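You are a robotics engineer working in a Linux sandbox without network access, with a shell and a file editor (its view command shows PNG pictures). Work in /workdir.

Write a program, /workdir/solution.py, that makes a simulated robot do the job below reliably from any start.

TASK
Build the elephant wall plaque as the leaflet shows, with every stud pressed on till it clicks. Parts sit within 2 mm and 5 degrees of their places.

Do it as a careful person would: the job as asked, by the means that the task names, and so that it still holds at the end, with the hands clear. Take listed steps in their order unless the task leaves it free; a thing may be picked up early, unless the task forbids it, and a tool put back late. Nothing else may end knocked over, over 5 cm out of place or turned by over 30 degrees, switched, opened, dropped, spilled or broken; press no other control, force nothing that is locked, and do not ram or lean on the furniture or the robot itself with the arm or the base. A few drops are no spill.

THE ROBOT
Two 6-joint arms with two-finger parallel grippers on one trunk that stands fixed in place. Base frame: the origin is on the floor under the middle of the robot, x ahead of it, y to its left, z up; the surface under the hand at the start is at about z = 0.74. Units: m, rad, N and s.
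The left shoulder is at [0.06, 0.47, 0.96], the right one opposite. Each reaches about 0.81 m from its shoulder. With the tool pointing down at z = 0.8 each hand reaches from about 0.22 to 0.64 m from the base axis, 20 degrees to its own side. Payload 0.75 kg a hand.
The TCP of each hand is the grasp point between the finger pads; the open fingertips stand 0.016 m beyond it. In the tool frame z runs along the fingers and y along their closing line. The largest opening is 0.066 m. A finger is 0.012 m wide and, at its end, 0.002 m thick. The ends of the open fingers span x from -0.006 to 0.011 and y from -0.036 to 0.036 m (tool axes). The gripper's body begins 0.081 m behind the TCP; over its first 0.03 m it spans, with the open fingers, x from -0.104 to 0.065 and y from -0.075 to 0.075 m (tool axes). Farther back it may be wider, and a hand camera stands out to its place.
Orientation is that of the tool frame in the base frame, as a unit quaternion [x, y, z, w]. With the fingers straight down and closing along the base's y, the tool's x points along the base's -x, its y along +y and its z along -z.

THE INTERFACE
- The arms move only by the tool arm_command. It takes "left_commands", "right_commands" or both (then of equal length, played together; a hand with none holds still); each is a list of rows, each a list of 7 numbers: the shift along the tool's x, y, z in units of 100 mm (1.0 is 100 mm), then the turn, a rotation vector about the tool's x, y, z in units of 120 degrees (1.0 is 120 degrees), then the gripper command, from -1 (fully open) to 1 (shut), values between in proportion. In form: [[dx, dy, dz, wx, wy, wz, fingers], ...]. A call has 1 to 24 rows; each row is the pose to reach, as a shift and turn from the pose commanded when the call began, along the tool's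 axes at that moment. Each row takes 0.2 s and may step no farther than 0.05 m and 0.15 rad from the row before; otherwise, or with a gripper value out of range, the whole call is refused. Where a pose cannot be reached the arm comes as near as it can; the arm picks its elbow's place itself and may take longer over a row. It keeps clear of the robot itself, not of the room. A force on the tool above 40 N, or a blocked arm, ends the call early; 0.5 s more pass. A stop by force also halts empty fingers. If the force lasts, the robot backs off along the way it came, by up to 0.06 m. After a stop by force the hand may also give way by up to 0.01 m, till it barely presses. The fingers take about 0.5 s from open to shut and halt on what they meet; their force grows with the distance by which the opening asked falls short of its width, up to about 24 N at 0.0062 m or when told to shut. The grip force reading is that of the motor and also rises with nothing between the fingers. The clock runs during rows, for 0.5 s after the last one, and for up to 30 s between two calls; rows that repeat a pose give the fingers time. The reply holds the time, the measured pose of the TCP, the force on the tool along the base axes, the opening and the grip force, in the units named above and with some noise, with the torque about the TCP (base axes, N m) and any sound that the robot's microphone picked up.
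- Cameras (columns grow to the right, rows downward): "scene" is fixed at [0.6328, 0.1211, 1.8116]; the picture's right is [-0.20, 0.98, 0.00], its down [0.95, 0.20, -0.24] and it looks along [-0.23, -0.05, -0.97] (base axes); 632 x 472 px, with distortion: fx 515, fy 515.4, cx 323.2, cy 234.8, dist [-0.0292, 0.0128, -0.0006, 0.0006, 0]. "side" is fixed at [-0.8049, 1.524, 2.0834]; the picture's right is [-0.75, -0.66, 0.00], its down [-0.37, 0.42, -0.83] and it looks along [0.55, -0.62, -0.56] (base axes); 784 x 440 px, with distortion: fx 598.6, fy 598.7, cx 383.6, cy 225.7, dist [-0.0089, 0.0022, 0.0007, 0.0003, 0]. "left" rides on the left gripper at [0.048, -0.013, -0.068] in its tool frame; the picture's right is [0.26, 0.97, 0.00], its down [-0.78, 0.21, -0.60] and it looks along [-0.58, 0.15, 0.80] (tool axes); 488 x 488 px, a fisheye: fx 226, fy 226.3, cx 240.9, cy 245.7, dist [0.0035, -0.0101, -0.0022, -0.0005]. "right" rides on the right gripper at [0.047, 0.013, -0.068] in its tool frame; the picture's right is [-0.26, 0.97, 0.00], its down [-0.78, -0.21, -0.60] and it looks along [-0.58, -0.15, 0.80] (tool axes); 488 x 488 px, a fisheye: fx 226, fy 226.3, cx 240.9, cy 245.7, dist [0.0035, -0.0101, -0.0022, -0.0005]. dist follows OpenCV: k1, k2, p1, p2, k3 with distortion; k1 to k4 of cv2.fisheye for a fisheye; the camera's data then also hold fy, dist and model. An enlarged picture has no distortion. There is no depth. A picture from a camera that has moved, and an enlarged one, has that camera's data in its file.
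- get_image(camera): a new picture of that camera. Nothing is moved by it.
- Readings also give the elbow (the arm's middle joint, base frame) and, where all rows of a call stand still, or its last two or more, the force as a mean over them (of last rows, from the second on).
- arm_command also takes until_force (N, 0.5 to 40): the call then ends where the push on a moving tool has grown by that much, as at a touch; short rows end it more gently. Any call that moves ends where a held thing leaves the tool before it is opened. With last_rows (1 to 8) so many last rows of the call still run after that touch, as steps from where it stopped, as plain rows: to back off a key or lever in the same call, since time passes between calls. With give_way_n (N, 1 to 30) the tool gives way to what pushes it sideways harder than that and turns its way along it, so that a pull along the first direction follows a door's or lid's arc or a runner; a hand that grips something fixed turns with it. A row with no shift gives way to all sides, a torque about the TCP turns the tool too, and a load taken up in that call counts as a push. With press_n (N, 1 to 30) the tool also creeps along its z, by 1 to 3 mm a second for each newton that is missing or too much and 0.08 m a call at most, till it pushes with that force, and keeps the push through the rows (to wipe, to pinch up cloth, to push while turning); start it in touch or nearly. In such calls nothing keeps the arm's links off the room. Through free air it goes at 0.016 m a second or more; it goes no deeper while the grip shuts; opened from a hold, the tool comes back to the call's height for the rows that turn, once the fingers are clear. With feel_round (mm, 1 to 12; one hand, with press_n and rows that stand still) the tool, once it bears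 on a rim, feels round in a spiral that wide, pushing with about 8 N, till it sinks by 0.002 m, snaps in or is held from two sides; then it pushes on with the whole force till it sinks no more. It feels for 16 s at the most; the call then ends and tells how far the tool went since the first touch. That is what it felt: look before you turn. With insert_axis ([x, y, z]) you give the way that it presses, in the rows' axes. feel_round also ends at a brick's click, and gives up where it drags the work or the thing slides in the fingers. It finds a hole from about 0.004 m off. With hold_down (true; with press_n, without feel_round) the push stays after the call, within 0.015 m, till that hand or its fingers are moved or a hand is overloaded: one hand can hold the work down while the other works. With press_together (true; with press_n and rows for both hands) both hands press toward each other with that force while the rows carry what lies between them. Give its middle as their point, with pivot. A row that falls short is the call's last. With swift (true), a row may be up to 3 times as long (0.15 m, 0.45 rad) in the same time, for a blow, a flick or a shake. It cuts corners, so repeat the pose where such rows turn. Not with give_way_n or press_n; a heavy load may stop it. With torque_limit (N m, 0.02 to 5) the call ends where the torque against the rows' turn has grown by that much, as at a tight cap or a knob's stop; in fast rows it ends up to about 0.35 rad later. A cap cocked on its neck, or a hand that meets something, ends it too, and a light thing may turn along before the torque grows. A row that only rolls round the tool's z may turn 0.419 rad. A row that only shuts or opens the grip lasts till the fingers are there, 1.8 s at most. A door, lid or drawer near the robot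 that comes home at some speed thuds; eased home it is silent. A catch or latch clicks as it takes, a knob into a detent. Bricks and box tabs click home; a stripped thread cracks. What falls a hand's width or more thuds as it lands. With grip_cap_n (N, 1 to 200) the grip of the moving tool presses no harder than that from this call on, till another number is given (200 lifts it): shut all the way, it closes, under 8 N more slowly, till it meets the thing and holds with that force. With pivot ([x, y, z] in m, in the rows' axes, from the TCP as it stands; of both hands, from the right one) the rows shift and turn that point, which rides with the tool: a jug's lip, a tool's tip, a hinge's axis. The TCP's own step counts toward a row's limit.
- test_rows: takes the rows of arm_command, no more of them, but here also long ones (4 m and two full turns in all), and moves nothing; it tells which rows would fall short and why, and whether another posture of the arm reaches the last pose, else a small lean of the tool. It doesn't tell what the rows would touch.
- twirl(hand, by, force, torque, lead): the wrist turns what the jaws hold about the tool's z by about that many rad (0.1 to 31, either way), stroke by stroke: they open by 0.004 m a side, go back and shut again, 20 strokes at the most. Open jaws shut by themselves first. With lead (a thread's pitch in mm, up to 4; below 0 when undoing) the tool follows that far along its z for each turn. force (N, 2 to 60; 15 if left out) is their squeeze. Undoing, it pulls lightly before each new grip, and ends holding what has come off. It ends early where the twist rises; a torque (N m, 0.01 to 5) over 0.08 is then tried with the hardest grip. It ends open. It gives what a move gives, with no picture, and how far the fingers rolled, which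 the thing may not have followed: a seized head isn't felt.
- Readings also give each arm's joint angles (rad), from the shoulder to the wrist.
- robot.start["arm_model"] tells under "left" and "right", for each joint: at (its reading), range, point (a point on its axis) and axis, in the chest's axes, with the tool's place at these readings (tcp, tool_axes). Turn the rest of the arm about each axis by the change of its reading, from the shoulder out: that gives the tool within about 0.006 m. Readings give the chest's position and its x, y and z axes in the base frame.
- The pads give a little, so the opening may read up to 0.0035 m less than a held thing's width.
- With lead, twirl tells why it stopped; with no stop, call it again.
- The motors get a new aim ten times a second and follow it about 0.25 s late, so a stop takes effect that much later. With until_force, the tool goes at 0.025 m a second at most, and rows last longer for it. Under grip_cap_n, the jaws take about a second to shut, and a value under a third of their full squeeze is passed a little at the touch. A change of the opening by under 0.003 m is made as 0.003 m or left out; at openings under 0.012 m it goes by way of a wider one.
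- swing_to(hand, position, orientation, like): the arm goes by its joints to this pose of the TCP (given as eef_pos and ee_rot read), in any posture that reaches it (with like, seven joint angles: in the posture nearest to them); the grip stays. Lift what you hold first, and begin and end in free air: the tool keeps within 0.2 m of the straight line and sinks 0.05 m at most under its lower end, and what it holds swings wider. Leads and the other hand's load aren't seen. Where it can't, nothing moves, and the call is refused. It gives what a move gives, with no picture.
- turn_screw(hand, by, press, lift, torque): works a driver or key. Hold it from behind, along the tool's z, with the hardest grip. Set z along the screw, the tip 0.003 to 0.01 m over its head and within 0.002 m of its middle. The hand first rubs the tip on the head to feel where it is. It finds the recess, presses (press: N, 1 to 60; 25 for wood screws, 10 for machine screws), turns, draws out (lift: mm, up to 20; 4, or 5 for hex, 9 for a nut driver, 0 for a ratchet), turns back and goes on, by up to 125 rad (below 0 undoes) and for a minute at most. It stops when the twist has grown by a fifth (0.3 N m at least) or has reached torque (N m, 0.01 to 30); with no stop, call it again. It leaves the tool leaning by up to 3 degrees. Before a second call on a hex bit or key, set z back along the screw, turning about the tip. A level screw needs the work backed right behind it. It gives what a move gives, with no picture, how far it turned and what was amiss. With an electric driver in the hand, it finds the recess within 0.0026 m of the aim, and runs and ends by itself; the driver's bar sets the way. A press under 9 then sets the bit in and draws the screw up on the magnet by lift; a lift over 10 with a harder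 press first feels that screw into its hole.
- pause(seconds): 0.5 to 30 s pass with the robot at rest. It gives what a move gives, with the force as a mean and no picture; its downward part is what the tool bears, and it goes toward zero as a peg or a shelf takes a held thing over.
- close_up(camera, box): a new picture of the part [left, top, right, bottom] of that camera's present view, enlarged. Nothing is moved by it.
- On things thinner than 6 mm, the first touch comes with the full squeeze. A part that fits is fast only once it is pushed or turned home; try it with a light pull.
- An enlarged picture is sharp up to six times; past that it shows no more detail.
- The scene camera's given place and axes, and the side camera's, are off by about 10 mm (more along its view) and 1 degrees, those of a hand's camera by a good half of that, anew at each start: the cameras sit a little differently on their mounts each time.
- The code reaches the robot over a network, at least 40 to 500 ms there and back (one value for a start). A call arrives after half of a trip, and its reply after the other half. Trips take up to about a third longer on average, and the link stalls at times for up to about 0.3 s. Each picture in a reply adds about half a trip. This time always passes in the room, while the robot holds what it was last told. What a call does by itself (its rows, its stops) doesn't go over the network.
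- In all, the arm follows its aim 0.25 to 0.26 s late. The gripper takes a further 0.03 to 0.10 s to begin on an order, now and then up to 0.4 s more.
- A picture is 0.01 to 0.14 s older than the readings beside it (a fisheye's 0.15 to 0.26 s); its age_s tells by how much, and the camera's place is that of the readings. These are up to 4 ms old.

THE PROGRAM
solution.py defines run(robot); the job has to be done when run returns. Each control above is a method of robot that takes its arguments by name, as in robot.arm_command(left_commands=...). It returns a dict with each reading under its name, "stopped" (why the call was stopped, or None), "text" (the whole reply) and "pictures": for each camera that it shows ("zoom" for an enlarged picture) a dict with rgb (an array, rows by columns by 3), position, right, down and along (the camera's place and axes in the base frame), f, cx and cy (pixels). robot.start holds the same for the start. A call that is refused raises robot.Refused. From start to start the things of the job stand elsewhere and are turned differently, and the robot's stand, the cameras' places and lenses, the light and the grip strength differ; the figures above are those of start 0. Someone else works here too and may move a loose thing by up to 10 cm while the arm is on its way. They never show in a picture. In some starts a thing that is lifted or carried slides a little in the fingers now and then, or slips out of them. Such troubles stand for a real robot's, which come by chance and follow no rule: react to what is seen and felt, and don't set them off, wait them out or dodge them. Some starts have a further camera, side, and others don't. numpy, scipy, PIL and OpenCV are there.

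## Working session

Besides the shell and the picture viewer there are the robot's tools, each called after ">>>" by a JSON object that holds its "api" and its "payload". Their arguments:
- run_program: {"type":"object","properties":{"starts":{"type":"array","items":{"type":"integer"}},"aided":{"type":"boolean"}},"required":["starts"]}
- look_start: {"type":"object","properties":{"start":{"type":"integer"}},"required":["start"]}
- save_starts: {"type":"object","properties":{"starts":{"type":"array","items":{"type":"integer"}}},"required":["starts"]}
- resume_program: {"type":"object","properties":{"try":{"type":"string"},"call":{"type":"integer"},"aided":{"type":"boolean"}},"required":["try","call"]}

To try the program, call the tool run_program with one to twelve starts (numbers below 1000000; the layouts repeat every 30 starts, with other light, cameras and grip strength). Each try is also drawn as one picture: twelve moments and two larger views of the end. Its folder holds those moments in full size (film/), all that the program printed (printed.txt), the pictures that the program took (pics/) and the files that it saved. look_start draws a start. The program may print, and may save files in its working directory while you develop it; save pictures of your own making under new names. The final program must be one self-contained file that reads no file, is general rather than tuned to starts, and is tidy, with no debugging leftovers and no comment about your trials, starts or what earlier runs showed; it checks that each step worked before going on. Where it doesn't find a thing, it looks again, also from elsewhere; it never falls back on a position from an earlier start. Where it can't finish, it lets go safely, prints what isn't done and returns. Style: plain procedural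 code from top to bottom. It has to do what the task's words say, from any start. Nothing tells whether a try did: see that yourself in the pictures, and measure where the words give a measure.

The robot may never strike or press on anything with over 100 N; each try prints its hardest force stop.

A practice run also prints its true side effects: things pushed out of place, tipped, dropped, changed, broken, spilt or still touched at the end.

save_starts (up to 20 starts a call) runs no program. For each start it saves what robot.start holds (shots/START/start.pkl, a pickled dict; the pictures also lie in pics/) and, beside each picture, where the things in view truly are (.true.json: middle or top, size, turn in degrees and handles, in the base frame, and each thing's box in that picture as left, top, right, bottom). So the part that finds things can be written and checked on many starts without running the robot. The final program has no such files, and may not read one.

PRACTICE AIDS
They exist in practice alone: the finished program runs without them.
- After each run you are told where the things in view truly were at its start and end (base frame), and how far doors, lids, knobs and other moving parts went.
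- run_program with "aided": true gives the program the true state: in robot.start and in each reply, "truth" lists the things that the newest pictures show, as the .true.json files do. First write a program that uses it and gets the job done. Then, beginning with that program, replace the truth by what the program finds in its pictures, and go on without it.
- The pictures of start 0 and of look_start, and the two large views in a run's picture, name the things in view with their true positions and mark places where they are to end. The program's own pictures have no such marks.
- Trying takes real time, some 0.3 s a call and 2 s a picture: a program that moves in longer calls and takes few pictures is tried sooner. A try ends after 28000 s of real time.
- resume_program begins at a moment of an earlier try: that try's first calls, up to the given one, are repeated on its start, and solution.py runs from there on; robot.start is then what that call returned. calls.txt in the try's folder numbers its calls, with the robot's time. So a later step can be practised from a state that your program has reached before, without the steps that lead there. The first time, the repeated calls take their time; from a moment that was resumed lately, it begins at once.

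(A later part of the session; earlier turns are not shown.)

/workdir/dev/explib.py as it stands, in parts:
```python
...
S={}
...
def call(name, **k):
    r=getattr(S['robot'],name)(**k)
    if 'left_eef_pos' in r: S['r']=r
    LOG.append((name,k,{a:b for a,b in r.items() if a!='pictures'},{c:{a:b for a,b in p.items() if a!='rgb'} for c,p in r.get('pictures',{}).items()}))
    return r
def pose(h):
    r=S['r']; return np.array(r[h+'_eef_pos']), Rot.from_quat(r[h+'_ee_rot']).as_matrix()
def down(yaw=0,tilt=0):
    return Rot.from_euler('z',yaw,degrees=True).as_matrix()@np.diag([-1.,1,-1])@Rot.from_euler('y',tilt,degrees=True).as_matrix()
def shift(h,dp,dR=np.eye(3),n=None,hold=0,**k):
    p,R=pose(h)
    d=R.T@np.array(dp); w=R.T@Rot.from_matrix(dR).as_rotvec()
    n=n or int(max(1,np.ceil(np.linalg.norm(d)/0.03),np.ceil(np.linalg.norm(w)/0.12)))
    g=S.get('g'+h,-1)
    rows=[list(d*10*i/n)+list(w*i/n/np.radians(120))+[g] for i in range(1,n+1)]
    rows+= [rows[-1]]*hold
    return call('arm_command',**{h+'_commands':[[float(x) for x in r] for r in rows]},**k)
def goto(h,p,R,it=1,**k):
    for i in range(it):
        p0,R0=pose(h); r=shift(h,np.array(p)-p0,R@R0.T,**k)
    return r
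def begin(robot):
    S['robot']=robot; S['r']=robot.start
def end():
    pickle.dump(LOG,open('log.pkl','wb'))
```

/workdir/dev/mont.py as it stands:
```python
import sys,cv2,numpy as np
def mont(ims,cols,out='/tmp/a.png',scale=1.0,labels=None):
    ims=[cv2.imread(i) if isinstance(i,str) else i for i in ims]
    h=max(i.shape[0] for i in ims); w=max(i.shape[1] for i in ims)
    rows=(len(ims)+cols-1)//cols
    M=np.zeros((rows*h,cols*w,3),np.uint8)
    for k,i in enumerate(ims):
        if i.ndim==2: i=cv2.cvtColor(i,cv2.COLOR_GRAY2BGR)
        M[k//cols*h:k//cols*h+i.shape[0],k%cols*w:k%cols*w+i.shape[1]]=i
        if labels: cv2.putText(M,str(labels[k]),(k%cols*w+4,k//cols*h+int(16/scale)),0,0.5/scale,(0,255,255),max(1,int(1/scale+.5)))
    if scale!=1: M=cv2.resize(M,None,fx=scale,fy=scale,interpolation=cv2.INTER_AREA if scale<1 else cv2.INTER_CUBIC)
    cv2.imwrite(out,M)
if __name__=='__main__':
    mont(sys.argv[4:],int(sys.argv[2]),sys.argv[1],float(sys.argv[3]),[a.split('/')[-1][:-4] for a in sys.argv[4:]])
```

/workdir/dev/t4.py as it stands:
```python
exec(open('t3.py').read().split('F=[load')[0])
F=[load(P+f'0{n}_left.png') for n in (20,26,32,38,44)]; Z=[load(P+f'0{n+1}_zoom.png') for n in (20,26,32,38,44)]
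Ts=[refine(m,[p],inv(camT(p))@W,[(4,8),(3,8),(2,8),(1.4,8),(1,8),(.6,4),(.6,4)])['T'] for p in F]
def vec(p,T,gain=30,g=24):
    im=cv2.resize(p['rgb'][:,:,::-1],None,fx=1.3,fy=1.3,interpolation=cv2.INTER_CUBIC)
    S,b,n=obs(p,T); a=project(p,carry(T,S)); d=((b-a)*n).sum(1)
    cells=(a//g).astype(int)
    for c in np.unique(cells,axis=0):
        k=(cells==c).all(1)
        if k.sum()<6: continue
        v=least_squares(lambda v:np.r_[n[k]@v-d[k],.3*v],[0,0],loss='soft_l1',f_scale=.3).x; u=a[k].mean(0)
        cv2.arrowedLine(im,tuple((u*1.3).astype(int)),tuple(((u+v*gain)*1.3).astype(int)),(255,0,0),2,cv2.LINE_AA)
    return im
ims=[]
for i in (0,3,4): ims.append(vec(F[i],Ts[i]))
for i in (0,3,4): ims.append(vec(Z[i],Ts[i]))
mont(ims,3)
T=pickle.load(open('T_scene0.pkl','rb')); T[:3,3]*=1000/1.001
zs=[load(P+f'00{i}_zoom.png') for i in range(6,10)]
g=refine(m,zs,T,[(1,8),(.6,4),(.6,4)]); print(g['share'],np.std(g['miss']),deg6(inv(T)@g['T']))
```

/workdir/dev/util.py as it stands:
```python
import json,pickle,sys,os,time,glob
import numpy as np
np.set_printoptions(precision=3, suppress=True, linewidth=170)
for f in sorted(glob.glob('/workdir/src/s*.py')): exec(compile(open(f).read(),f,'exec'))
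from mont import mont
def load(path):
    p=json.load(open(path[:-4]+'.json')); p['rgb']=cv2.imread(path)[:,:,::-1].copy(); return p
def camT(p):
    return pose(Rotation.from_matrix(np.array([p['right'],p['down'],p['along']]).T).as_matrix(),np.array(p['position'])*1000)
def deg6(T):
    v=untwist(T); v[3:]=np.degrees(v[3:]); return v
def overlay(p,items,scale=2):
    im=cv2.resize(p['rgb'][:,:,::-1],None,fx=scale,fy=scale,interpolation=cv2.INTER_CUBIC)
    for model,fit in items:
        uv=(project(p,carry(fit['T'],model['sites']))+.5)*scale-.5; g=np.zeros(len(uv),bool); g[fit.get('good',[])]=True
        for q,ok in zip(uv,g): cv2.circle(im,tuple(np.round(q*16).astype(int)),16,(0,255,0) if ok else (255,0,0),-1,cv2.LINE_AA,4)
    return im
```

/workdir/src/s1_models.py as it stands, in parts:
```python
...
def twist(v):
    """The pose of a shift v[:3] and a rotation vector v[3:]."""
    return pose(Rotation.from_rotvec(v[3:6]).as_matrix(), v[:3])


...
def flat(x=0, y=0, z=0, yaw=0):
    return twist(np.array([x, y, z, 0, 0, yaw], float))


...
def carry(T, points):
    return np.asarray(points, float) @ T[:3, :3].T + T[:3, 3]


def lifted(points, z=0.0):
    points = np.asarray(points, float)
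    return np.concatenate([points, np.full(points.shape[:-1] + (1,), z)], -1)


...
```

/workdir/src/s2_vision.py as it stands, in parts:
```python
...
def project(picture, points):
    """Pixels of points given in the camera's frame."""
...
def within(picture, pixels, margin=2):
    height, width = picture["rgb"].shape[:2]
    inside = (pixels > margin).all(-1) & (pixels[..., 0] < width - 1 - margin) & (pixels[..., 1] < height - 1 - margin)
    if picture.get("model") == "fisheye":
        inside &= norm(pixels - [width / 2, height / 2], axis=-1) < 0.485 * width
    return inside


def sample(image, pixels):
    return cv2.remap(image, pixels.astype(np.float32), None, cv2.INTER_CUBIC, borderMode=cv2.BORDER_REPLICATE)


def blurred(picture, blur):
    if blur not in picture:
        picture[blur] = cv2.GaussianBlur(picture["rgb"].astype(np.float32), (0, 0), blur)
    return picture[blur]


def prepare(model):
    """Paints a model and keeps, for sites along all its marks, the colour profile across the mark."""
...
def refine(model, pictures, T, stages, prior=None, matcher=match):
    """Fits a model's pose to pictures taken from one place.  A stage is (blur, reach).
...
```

View /tmp/a.png

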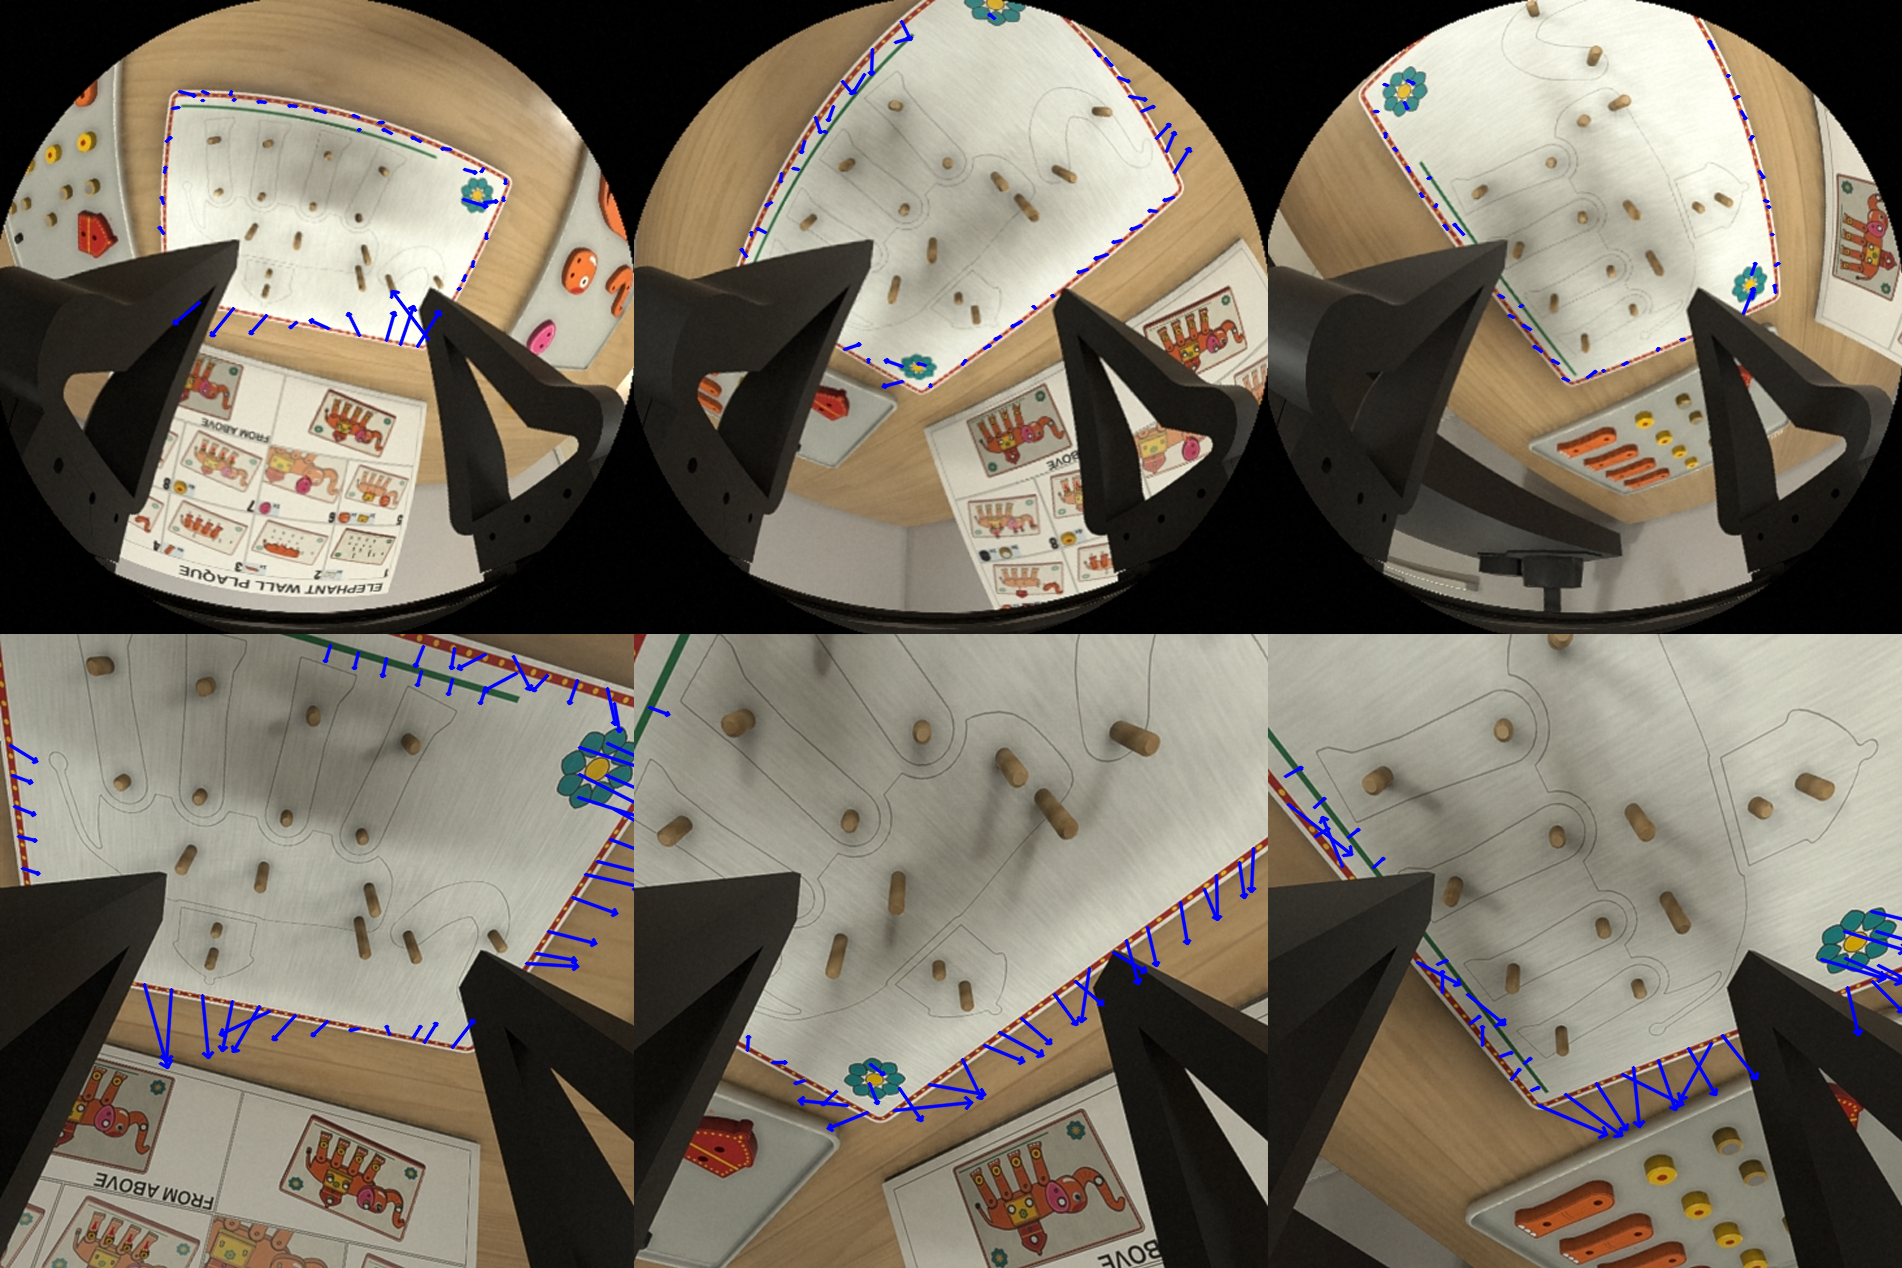

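```bash
cd /workdir; cat > dev/e2.py <<'E'
def run(robot):
    begin(robot)
    goto('right',[0.3,-0.5,1.05],down(0))
    for p,yaw,tilt in (([0.40,0.108,0.92],0,0),([0.42,0.108,0.95],0,20),([0.44,0.12,0.90],-45,10),([0.44,0.12,0.9],-90,0),([0.42,0.10,0.92],-135,10),([0.42,0.10,0.88],-170,0),([0.42,0.10,0.9],-90,-15),([0.42,0.12,0.86],0,0),([0.42,0.10,0.90],45,0),([0.42,0.10,0.92],90,10),([0.42,0.15,0.83],90,0),([0.40,0.05,0.83],30,0),([0.46,0.18,0.83],0,0)):
        goto('left',p,down(yaw,tilt),it=2,hold=2)
        call('get_image',camera='left')
        for box in ([30,30,250,250],[238,30,458,250],[120,170,370,420]):
            call('close_up',camera='left',box=box)
    goto('left',[0.42,0.12,0.84],down(0),it=2)
    for ax in range(3):
        for sg in (1,-1,1):
            out=[]
            for i in range(8):
                p0,R0=pose('left'); d=np.zeros(3); d[ax]=sg*0.001
                shift('left',d); p1,R1=pose('left'); call('get_image',camera='left')
                out.append(np.r_[(p1-p0)*1000,S['r']['left_ft_force']])
            print(ax,sg); print(np.round(np.array(out).T,1))
    end()
E
cat dev/explib.py dev/e2.py > solution.py
```

```text
(no output)
```

>>> {"api": "run_program", "payload": {"starts": [0]}}

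```text
start 0: the program ran to its end; ended at 226 s after 225 calls; force stops 0; side effects: none; picture: runs/004_start0/film.png
truly, at the start (base frame, m): elephant plaque middle [0.438, 0.108, 0.765], turned -89.0 degrees; elephant body middle [0.272, 0.463, 0.75], turned -84.0 degrees; elephant trunk middle [0.366, 0.534, 0.75], turned -84.0 degrees; red howdah middle [0.482, -0.125, 0.75], turned -9.0 degrees; elephant head middle [0.378, 0.411, 0.75], turned -84.0 degrees; saddle cloth middle [0.604, 0.491, 0.745], turned -138.0 degrees; elephant ear middle [0.482, 0.421, 0.75], turned -84.0 degrees; elephant leg middle [0.305, -0.146, 0.75], turned -81.0 degrees; elephant leg middle [0.315, -0.201, 0.75], turned -81.0 degrees; elephant leg middle [0.324, -0.256, 0.75], turned -81.0 degrees; elephant leg middle [0.333, -0.311, 0.75], turned -81.0 degrees; mirror stud middle [0.427, -0.127, 0.75], turned -81.0 degrees; mirror stud middle [0.435, -0.17, 0.75], turned -81.0 degrees; mirror stud middle [0.469, -0.204, 0.75], turned -9.0 degrees; mirror stud middle [0.449, -0.257, 0.75], turned -81.0 degrees; mirror stud middle [0.456, -0.298, 0.75], turned -81.0 degrees
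truly, at the end (base frame, m): elephant plaque middle [0.438, 0.108, 0.765], turned -89.0 degrees; elephant body middle [0.272, 0.463, 0.75], turned -84.0 degrees; elephant trunk middle [0.366, 0.534, 0.75], turned -84.0 degrees; red howdah middle [0.482, -0.125, 0.75], turned -9.0 degrees; elephant head middle [0.378, 0.411, 0.75], turned -84.0 degrees; saddle cloth middle [0.604, 0.491, 0.745], turned -138.0 degrees; elephant ear middle [0.482, 0.421, 0.75], turned -84.0 degrees; elephant leg middle [0.305, -0.146, 0.75], turned -81.0 degrees; elephant leg middle [0.315, -0.201, 0.75], turned -81.0 degrees; elephant leg middle [0.324, -0.256, 0.75], turned -81.0 degrees; elephant leg middle [0.333, -0.311, 0.75], turned -81.0 degrees; mirror stud middle [0.427, -0.127, 0.75], turned -81.0 degrees; mirror stud middle [0.435, -0.17, 0.75], turned -81.0 degrees; mirror stud middle [0.469, -0.204, 0.75], turned -9.0 degrees; mirror stud middle [0.449, -0.257, 0.75], turned -81.0 degrees; mirror stud middle [0.456, -0.298, 0.75], turned -81.0 degrees
0 1
[[ 0.7  0.9  0.3  0.6  0.2  0.6  0.7  0.1]
 [-0.8 -1.  -0.4 -0.7 -0.2 -0.3 -0.9  0. ]
 [ 0.6 -0.4 -0.3  0.7 -0.1  0.7 -0.9  0.3]
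 [-7.2 -7.7 -8.6 -8.9 -7.1 -8.2 -7.9 -9.2]
 [ 8.2  8.2  8.2  8.1  7.5  7.8  6.4  7.9]
 [ 0.7 -0.3  0.2  0.5  0.2  0.4 -0.2  1. ]]
0 -1
[[ 0.3  0.5  0.2 -0.3 -1.  -0.7 -1.1 -0.2]
 [-0.1 -0.3 -0.2  0.2  1.3  0.3  1.1  0.1]
 [ 0.1  0.  -0.4 -0.3 -1.7 -0.6 -1.7 -0.4]
 [-5.4 -1.2  2.7  4.3  6.2  6.7  7.7  6.7]
 [ 4.6 -0.7 -2.5 -4.  -5.4 -4.8 -6.4 -6.4]
 [ 1.   1.6  0.4  0.2  0.  -0.2 -0.7  0. ]]
0 1
[[-0.2 -0.4  0.1  0.   1.3  0.2  0.1  0.9]
 [-0.1  0.1 -0.2 -0.1 -1.2 -0.1 -0.1 -0.7]
 [ 0.   0.3  0.2  0.6  2.1  0.1  0.2  1.1]
 [ 1.6 -1.5 -1.6 -5.6 -7.  -4.9 -6.4 -8.4]
 [-0.8  2.1  1.9  5.4  6.7  3.8  5.4  6.5]
 [-1.4 -1.7 -1.1 -0.1  0.3  0.7  0.7 -0.1]]
1 1
[[ 0.2  0.3  0.9  0.4  0.2 -0.1 -0.3  0. ]
 [-0.1  0.   1.   0.3  0.5  1.7  0.9  0.4]
 [ 0.1  0.1 -0.1 -0.6 -0.2 -1.4 -1.3 -0.8]
 [-7.1 -4.7  2.   3.9  3.4  5.2  5.6  4.6]
 [ 6.2  4.3 -4.  -5.4 -4.7 -6.9 -7.1 -7.3]
 [ 0.6  0.5  1.   0.9 -0.1  0.2 -0.8  0.3]]
1 -1
[[-0.1  0.  -0.1 -0.3  0.8  0.   1.   0.1]
 [ 0.4  0.1  0.2  0.4 -0.7 -0.5 -0.9 -0.1]
 [-0.2  0.1  0.   0.2  2.1  0.7  1.7  0.3]
 [ 4.1  2.6 -0.5 -4.1 -5.8 -5.6 -7.3 -7.3]
 [-4.3 -3.9  0.1  4.1  5.7  6.4  8.7  7.1]
 [-1.1 -0.7 -1.2 -1.9 -1.7 -1.2  1.1  1. ]]
1 1
[[ 0.1  0.9  0.2 -0.7 -1.1 -0.7 -0.9 -0.5]
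 [-0.3 -0.8 -0.2  0.6  1.2  0.7  1.2  0.8]
 [ 0.1 -0.2 -0.2 -0.7 -1.7 -1.5 -1.7 -0.9]
 [-3.6  0.7  3.3  3.7  5.9  5.4  6.5  5.8]
 [ 4.2 -0.5 -3.2 -3.9 -5.7 -7.1 -7.8 -7.7]
 [ 1.1  0.6  1.   0.4 -0.9 -0.3 -0.5 -1.9]]
2 1
[[-0.3 -0.3 -0.1 -0.1 -0.4 -0.1 -0.2  0.5]
 [ 0.7  0.5  0.2  0.3  0.7  0.2  0.3  0. ]
 [-0.4  0.2  0.4  0.3  0.2  1.1  0.6  0.5]
 [ 8.1  1.8  4.9  1.3  0.5 -1.7 -1.6 -2.2]
 [-8.9 -3.5 -4.1 -2.5 -0.7  0.7  0.6  0.3]
 [-2.2 -2.8 -3.4 -3.6 -3.9 -4.3 -5.3 -4. ]]
2 -1
[[ 0.3  0.4  0.6  0.2  0.3  0.7  0.8  0.5]
 [-0.2 -0.2 -0.5  0.  -0.3 -0.3 -0.9 -0.5]
 [ 0.6  0.5  0.5  0.3  0.2  0.4  0.1 -0.3]
 [-1.3 -2.5  1.8 -0.2 -1.6 -2.4  0.1  2.4]
 [-0.1  1.5 -2.1 -0.3 -1.1  2.5 -0.9 -3.5]
 [-3.4 -2.4 -2.5 -1.5 -1.3 -0.2  0.8  1.1]]
2 1
[[-0.1 -0.3 -0.8  0.1 -0.4 -0.3 -0.1  0. ]
 [ 0.3  0.5  0.8  0.1  0.4  0.6  0.2 -0.3]
 [-0.2  0.3 -0.2  0.2  0.1  0.2  0.3  0.4]
 [ 5.9  5.2 -0.9  5.3  1.3  0.   3.1  2.4]
 [-5.7 -4.8 -1.2 -5.2 -1.2  1.1 -1.8 -2.5]
 [-0.6 -1.3 -1.9 -1.2 -2.3 -2.5 -3.7 -2.2]]
```

```bash
cd /workdir; d=$(ls -d runs/* | tail -1); ls $d; ls $d/pics | grep -v json | tr '\n' ' '; head -50 $d/printed.txt
```

```text
calls.txt
film
film.png
log.pkl
pics
printed.txt
solution.py
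000_left.png 000_right.png 000_scene.png 000_side.png 005_left.png 006_zoom.png 007_zoom.png 008_zoom.png 012_left.png 013_zoom.png 014_zoom.png 015_zoom.png 019_left.png 020_zoom.png 021_zoom.png 022_zoom.png 026_left.png 027_zoom.png 028_zoom.png 029_zoom.png 033_left.png 034_zoom.png 035_zoom.png 036_zoom.png 040_left.png 041_zoom.png 042_zoom.png 043_zoom.png 047_left.png 048_zoom.png 049_zoom.png 050_zoom.png 054_left.png 055_zoom.png 056_zoom.png 057_zoom.png 061_left.png 062_zoom.png 063_zoom.png 064_zoom.png 068_left.png 069_zoom.png 070_zoom.png 071_zoom.png 075_left.png 076_zoom.png 077_zoom.png 078_zoom.png 082_left.png 083_zoom.png 084_zoom.png 085_zoom.png 089_left.png 090_zoom.png 091_zoom.png 092_zoom.png 097_left.png 099_left.png 102_left.png 104_left.png 106_left.png 109_left.png 111_left.png 113_left.png 115_left.png 118_left.png 120_left.png 122_left.png 125_left.png 127_left.png 129_left.png 131_left.png 134_left.png 136_left.png 138_left.png 140_left.png 143_left.png 145_left.png 147_left.png 149_left.png 152_left.png 154_left.png 156_left.png 158_left.png 160_left.png 163_left.png 165_left.png 167_left.png 169_left.png 172_left.png 174_left.png 176_left.png 178_left.png 180_left.png 183_left.png 185_left.png 187_left.png 189_left.png 191_left.png 194_left.png 196_left.png 198_left.png 200_left.png 202_left.png 204_left.png 207_left.png 209_left.png 211_left.png 213_left.png 215_left.png 218_left.png 220_left.png 222_left.png 224_left.png 226_left.png 228_left.png 231_left.png 233_left.png 235_left.png 237_left.png 239_left.png 241_left.png 243_left.png 246_left.png 248_left.png 250_left.png 252_left.png 254_left.png 0 1
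[[ 0.7  0.9  0.3  0.6  0.2  0.6  0.7  0.1]
 [-0.8 -1.  -0.4 -0.7 -0.2 -0.3 -0.9  0. ]
 [ 0.6 -0.4 -0.3  0.7 -0.1  0.7 -0.9  0.3]
 [-7.2 -7.7 -8.6 -8.9 -7.1 -8.2 -7.9 -9.2]
 [ 8.2  8.2  8.2  8.1  7.5  7.8  6.4  7.9]
 [ 0.7 -0.3  0.2  0.5  0.2  0.4 -0.2  1. ]]
0 -1
[[ 0.3  0.5  0.2 -0.3 -1.  -0.7 -1.1 -0.2]
 [-0.1 -0.3 -0.2  0.2  1.3  0.3  1.1  0.1]
 [ 0.1  0.  -0.4 -0.3 -1.7 -0.6 -1.7 -0.4]
 [-5.4 -1.2  2.7  4.3  6.2  6.7  7.7  6.7]
 [ 4.6 -0.7 -2.5 -4.  -5.4 -4.8 -6.4 -6.4]
 [ 1.   1.6  0.4  0.2  0.  -0.2 -0.7  0. ]]
0 1
[[-0.2 -0.4  0.1  0.   1.3  0.2  0.1  0.9]
 [-0.1  0.1 -0.2 -0.1 -1.2 -0.1 -0.1 -0.7]
 [ 0.   0.3  0.2  0.6  2.1  0.1  0.2  1.1]
 [ 1.6 -1.5 -1.6 -5.6 -7.  -4.9 -6.4 -8.4]
 [-0.8  2.1  1.9  5.4  6.7  3.8  5.4  6.5]
 [-1.4 -1.7 -1.1 -0.1  0.3  0.7  0.7 -0.1]]
1 1
[[ 0.2  0.3  0.9  0.4  0.2 -0.1 -0.3  0. ]
 [-0.1  0.   1.   0.3  0.5  1.7  0.9  0.4]
 [ 0.1  0.1 -0.1 -0.6 -0.2 -1.4 -1.3 -0.8]
 [-7.1 -4.7  2.   3.9  3.4  5.2  5.6  4.6]
 [ 6.2  4.3 -4.  -5.4 -4.7 -6.9 -7.1 -7.3]
 [ 0.6  0.5  1.   0.9 -0.1  0.2 -0.8  0.3]]
1 -1
[[-0.1  0.  -0.1 -0.3  0.8  0.   1.   0.1]
 [ 0.4  0.1  0.2  0.4 -0.7 -0.5 -0.9 -0.1]
 [-0.2  0.1  0.   0.2  2.1  0.7  1.7  0.3]
 [ 4.1  2.6 -0.5 -4.1 -5.8 -5.6 -7.3 -7.3]
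 [-4.3 -3.9  0.1  4.1  5.7  6.4  8.7  7.1]
 [-1.1 -0.7 -1.2 -1.9 -1.7 -1.2  1.1  1. ]]
1 1
[[ 0.1  0.9  0.2 -0.7 -1.1 -0.7 -0.9 -0.5]
 [-0.3 -0.8 -0.2  0.6  1.2  0.7  1.2  0.8]
 [ 0.1 -0.2 -0.2 -0.7 -1.7 -1.5 -1.7 -0.9]
 [-3.6  0.7  3.3  3.7  5.9  5.4  6.5  5.8]
 [ 4.2 -0.5 -3.2 -3.9 -5.7 -7.1 -7.8 -7.7]
 [ 1.1  0.6  1.   0.4 -0.9 -0.3 -0.5 -1.9]]
2 1
[[-0.3 -0.3 -0.1 -0.1 -0.4 -0.1 -0.2  0.5]
 [ 0.7  0.5  0.2  0.3  0.7  0.2  0.3  0. ]
 [-0.4  0.2  0.4  0.3  0.2  1.1  0.6  0.5]
 [ 8.1  1.8  4.9  1.3  0.5 -1.7 -1.6 -2.2]
 [-8.9 -3.5 -4.1 -2.5 -0.7  0.7  0.6  0.3]
 [-2.2 -2.8 -3.4 -3.6 -3.9 -4.3 -5.3 -4. ]]
2 -1
```

```bash
cd /workdir/dev; cat > t5.py <<'E'
from util import *
from scipy.sparse import lil_matrix
P='../runs/004_start0/pics/'; m=KIT['plaque']; prepare(m)
W=flat(438,108,752,np.radians(-89))
D=lifted(np.array([q[1].mean(0) for q in m['marks'][3:141]]+[[118,74],[-118,-74]]))
def dots(p,T):
    # dot centres by matching in the plane
    out=[]; g=np.arange(-3.5,3.51,.1); X,Y=np.meshgrid(g,g)
    for i,d in enumerate(D):
        k=1 if i<138 else 3
        Pw=d+np.stack([X*k,Y*k,0*X],-1); uv=project(p,carry(T,Pw))
        if not within(p,uv).all(): continue
        sz=7*k/min(norm(uv[35,0]-uv[35,-1]),norm(uv[0,35]-uv[-1,35]))
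        if sz>.8*k: continue
        im=sample(blurred(p,.5),uv); v=im[...,1]-im[...,2]*1.0 if i<138 else im[...,0]-im[...,2]
        v=cv2.GaussianBlur(v,(0,0),5); r,c=np.unravel_index(v[15:-15,15:-15].argmax(),(41,41)); r+=15;c+=15
        if v[r,c]<45 or min(r,c)<17 or max(r,c)>53: continue
        w=np.clip(v-.7*v[r,c],0,None)*((X-X[r,c])**2+(Y-Y[r,c])**2<(1.6 if i<138 else 2.2)**2); q=d+k*np.array([(w*X).sum(),(w*Y).sum(),0])/w.sum()
        out.append((i,project(p,carry(T,q))))
    return out
V=[];Ts=[]
for j,n in enumerate(range(5,90,7)):
    p=load(P+f'{n:03d}_left.png'); f=refine(m,[p],inv(camT(p))@W,[(4,8),(3,8),(2,8),(1.4,8),(1,8),(.6,4),(.6,4)]); Ts.append(f['T'])
    for k in range(4):
        q=load(P+f'{n+k:03d}_'+('zoom' if k else 'left')+'.png'); o=dots(q,f['T'])
        if o: V.append((j,q,np.array([a for a,b in o]),np.array([b for a,b in o])))
    print(n,f['share'],deg6(inv(W)@camT(p)@f['T']),[len(v[2]) for v in V if v[0]==j],[v[1]['f'] for v in V if v[0]==j])
pickle.dump((D,Ts,[(j,{k:v for k,v in q.items() if isinstance(k,str) and k!='rgb'},a,b) for j,q,a,b in V]),open('ba.pkl','wb'))
E
python3 t5.py; cat > t6.py <<'E'
from util import *
D,Ts,V=pickle.load(open('ba.pkl','rb'))
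def pr(p,X,v):
    # v: f,aspect,cx,cy (tangent units), k1,k2 ; zoom pixel offset
    if 'model' in p:
        q=dict(p); q['f']=p['f']*(1+v[0]); q['fy']=p['fy']*(1+v[0]+v[1]); q['cx']=p['cx']+v[2]; q['cy']=p['cy']+v[3]; q['dist']=np.array(p['dist'])+[v[4],v[5],0,0]; return project(q,X)
    q=dict(p); q['f']=p['f']*(1+v[6]); q['fy']=p['f']*(1+v[6]+v[7]); q['cx']=p['cx']+v[8]*p['f']/226+v[10]; q['cy']=p['cy']+v[9]*p['f']/226+v[11]; q['dist']=[v[12],0]; return project(q,X)
def go(free,sel=lambda p:True,geo=False):
    Vs=[a for a in V if sel(a[1])]; n=len(free)
    def res(x):
        v=np.zeros(13); v[free]=x[:n]; Dd=D.copy()
        if geo:
            g=x[n+6*len(Ts):]; u,w=D[:,0]/144,D[:,1]/100; Dd[:,0]+=g[0]*w+g[2]*u*w; Dd[:,1]+=g[1]*w+g[3]*u*w; Dd[:,2]+=g[4]*u*w+g[5]*u*u+g[6]*w*w
        return np.concatenate([(pr(p,carry(Ts[j]@twist(x[n+6*j:]),Dd[i]),v)-uv).ravel() for j,p,i,uv in Vs])
    r=least_squares(res,np.zeros(n+6*len(Ts)+7*geo),loss='soft_l1',f_scale=.3,x_scale='jac')
    print(free,'rms %.3f med %.3f p90 %.3f'%(np.std(r.fun),np.median(np.abs(r.fun)),np.percentile(np.abs(r.fun),90)),np.round(r.x[:n],4).tolist(),r.x[n+6*len(Ts):]); return r
fe=lambda p:'model' in p; zo=lambda p:'model' not in p
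go([],fe); go([],fe,True); go([0,1,2,3,4,5],fe); go([0,1,2,3,4,5],fe,True)
go([],zo); go([],zo,True); go([6,7,8,9,12],zo); go([6,7,8,9,12],zo,True); go([0,1,2,3,4,5,6,7,8,9,12],geo=True)
E
python3 t6.py
```

```text
5 0.7495881383855024 [-14.957  -5.559  -1.221  -1.768   2.424   0.827] [1, 22, 5, 1] [226.0, 221.3, 224.6, 295.7]
12 0.7627677100494233 [-16.011  -6.942   2.843  -1.769   1.587   0.086] [1, 1, 1] [226.0, 224.6, 295.7]
19 0.8837336244541485 [-13.397   0.369   1.636  -1.532   1.207   0.756] [2, 14, 27, 3] [226.0, 221.3, 224.6, 295.7]
26 0.8524295140971806 [-8.637  3.071 -0.454 -1.75   0.925  0.802] [1, 28, 26, 7] [226.0, 221.3, 224.6, 295.7]
33 0.9156164383561644 [-5.347  2.797 -0.164 -1.606  0.824  1.201] [2, 22, 21, 3] [226.0, 221.3, 224.6, 295.7]
40 0.855036855036855 [-0.986 -0.54  -0.063 -2.096  0.885  0.865] [2, 31, 24, 4] [226.0, 221.3, 224.6, 295.7]
47 0.901305057096248 [-5.616  1.319 -2.051 -2.064  1.005  0.351] [1, 18, 14, 2] [226.0, 221.3, 224.6, 295.7]
54 0.6222596964586846 [-9.138 -3.687 -1.093 -1.847  3.345  0.58 ] [1, 13, 15] [226.0, 221.3, 224.6]
61 0.8623548922056384 [-12.282  -9.768  -0.104  -1.708   1.424   0.838] [2, 21, 24, 4] [226.0, 221.3, 224.6, 295.7]
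68 0.8610503282275711 [ -6.005 -12.441  -1.09   -2.467   1.217   0.439] [2, 19, 3, 5] [226.0, 221.3, 224.6, 295.7]
75 0.7634598411297441 [-3.342 -7.502 -1.82  -2.147  1.567  0.7  ] [1, 21, 24, 13] [226.0, 221.3, 224.6, 295.7]
82 0.668303327877796 [-11.588  -7.559  -0.437  -0.271   1.736   0.912] [22, 20, 6, 8] [226.0, 221.3, 224.6, 295.7]
89 0.7112608277189605 [-10.96   -2.202  -0.796  -1.965   1.129   0.911] [2, 18, 32, 9] [226.0, 221.3, 224.6, 295.7]
[] rms 0.036 med 0.005 p90 0.058 [] []
[] rms 0.025 med 0.004 p90 0.038 [] [  44.55   -28.928   42.156 -117.954  -61.12    -4.618   -1.231]
[0, 1, 2, 3, 4, 5] rms 0.024 med 0.002 p90 0.041 [0.4416, 0.2622, 3.5636, 7.2488, -0.4283, 0.1938] []
[0, 1, 2, 3, 4, 5] rms 0.021 med 0.006 p90 0.033 [1.781, -0.159, -88.5897, -64.8496, -2.0538, 3.9923] [ 26.192 -37.824 104.402 -47.127 -69.154  -1.352 -10.622]
[] rms 0.191 med 0.062 p90 0.194 [] []
[] rms 0.184 med 0.064 p90 0.193 [] [ 0.04   0.018  0.047 -0.038 -0.083 -0.043 -0.055]
[6, 7, 8, 9, 12] rms 0.179 med 0.050 p90 0.172 [-0.0001, 0.0012, -0.2857, -0.8897, -0.0006] []
[6, 7, 8, 9, 12] rms 0.170 med 0.055 p90 0.167 [0.0034, -0.0014, -0.3764, 0.4762, -0.0006] [ 0.061 -0.011  0.036 -0.047 -0.082 -0.075 -0.117]
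[0, 1, 2, 3, 4, 5, 6, 7, 8, 9, 12] rms 0.170 med 0.058 p90 0.178 [0.0017, -0.0014, -0.5521, -1.3198, -0.0063, 0.0024, -0.0005, 0.0015, -0.324, -1.0754, -0.0005] [ 0.056 -0.017  0.044 -0.051 -0.078 -0.089 -0.117]
```

```bash
cd /workdir/dev; cat > t7.py <<'E'
exec(open('t6.py').read().split('fe=lambda')[0])
r=go([],lambda p:'model' not in p); T2=[T@twist(r.x[6*j:]) for j,T in enumerate(Ts)]
print(np.array([deg6(inv(a)@b) for a,b in zip(Ts,T2)]))
src=open('t3.py').read().split('F=[load')[0]; exec(src); P='../runs/004_start0/pics/'
exec('def vec'+open('t4.py').read().split('def vec')[1].split('ims=[]')[0])
ims=[]
for k in range(4): ims.append(vec(load(P+f'{54+k:03d}_'+('zoom' if k else 'left')+'.png'),T2[7]))
mont(ims,2)
E
python3 t7.py
```

```text
[] rms 0.191 med 0.062 p90 0.194 [] []
[[-1.565  0.257  0.919  0.214 -0.919  0.02 ]
 [ 0.61   6.065 10.911  0.693 -0.468  2.488]
 [-0.16   0.375  0.082  0.079  0.042  0.082]
 [ 0.204  0.388  0.436  0.012 -0.132  0.082]
 [ 0.08   0.213  0.174 -0.051 -0.092  0.07 ]
 [ 0.366 -0.149  0.419 -0.093 -0.048  0.033]
 [-1.019  0.418  0.334 -0.014 -0.376  0.07 ]
 [-4.764  0.101  0.441  0.151 -2.024  0.355]
 [-0.462 -0.117  0.716  0.011  0.153  0.071]
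 [ 0.038 -0.352  0.281 -0.157  0.034  0.05 ]
 [-0.84  -0.084  0.252 -0.139 -0.217  0.273]
 [-1.428  0.079 -2.872 -1.158 -2.018  0.234]
 [-0.072  0.123 -0.06   0.151  0.028  0.046]]
```

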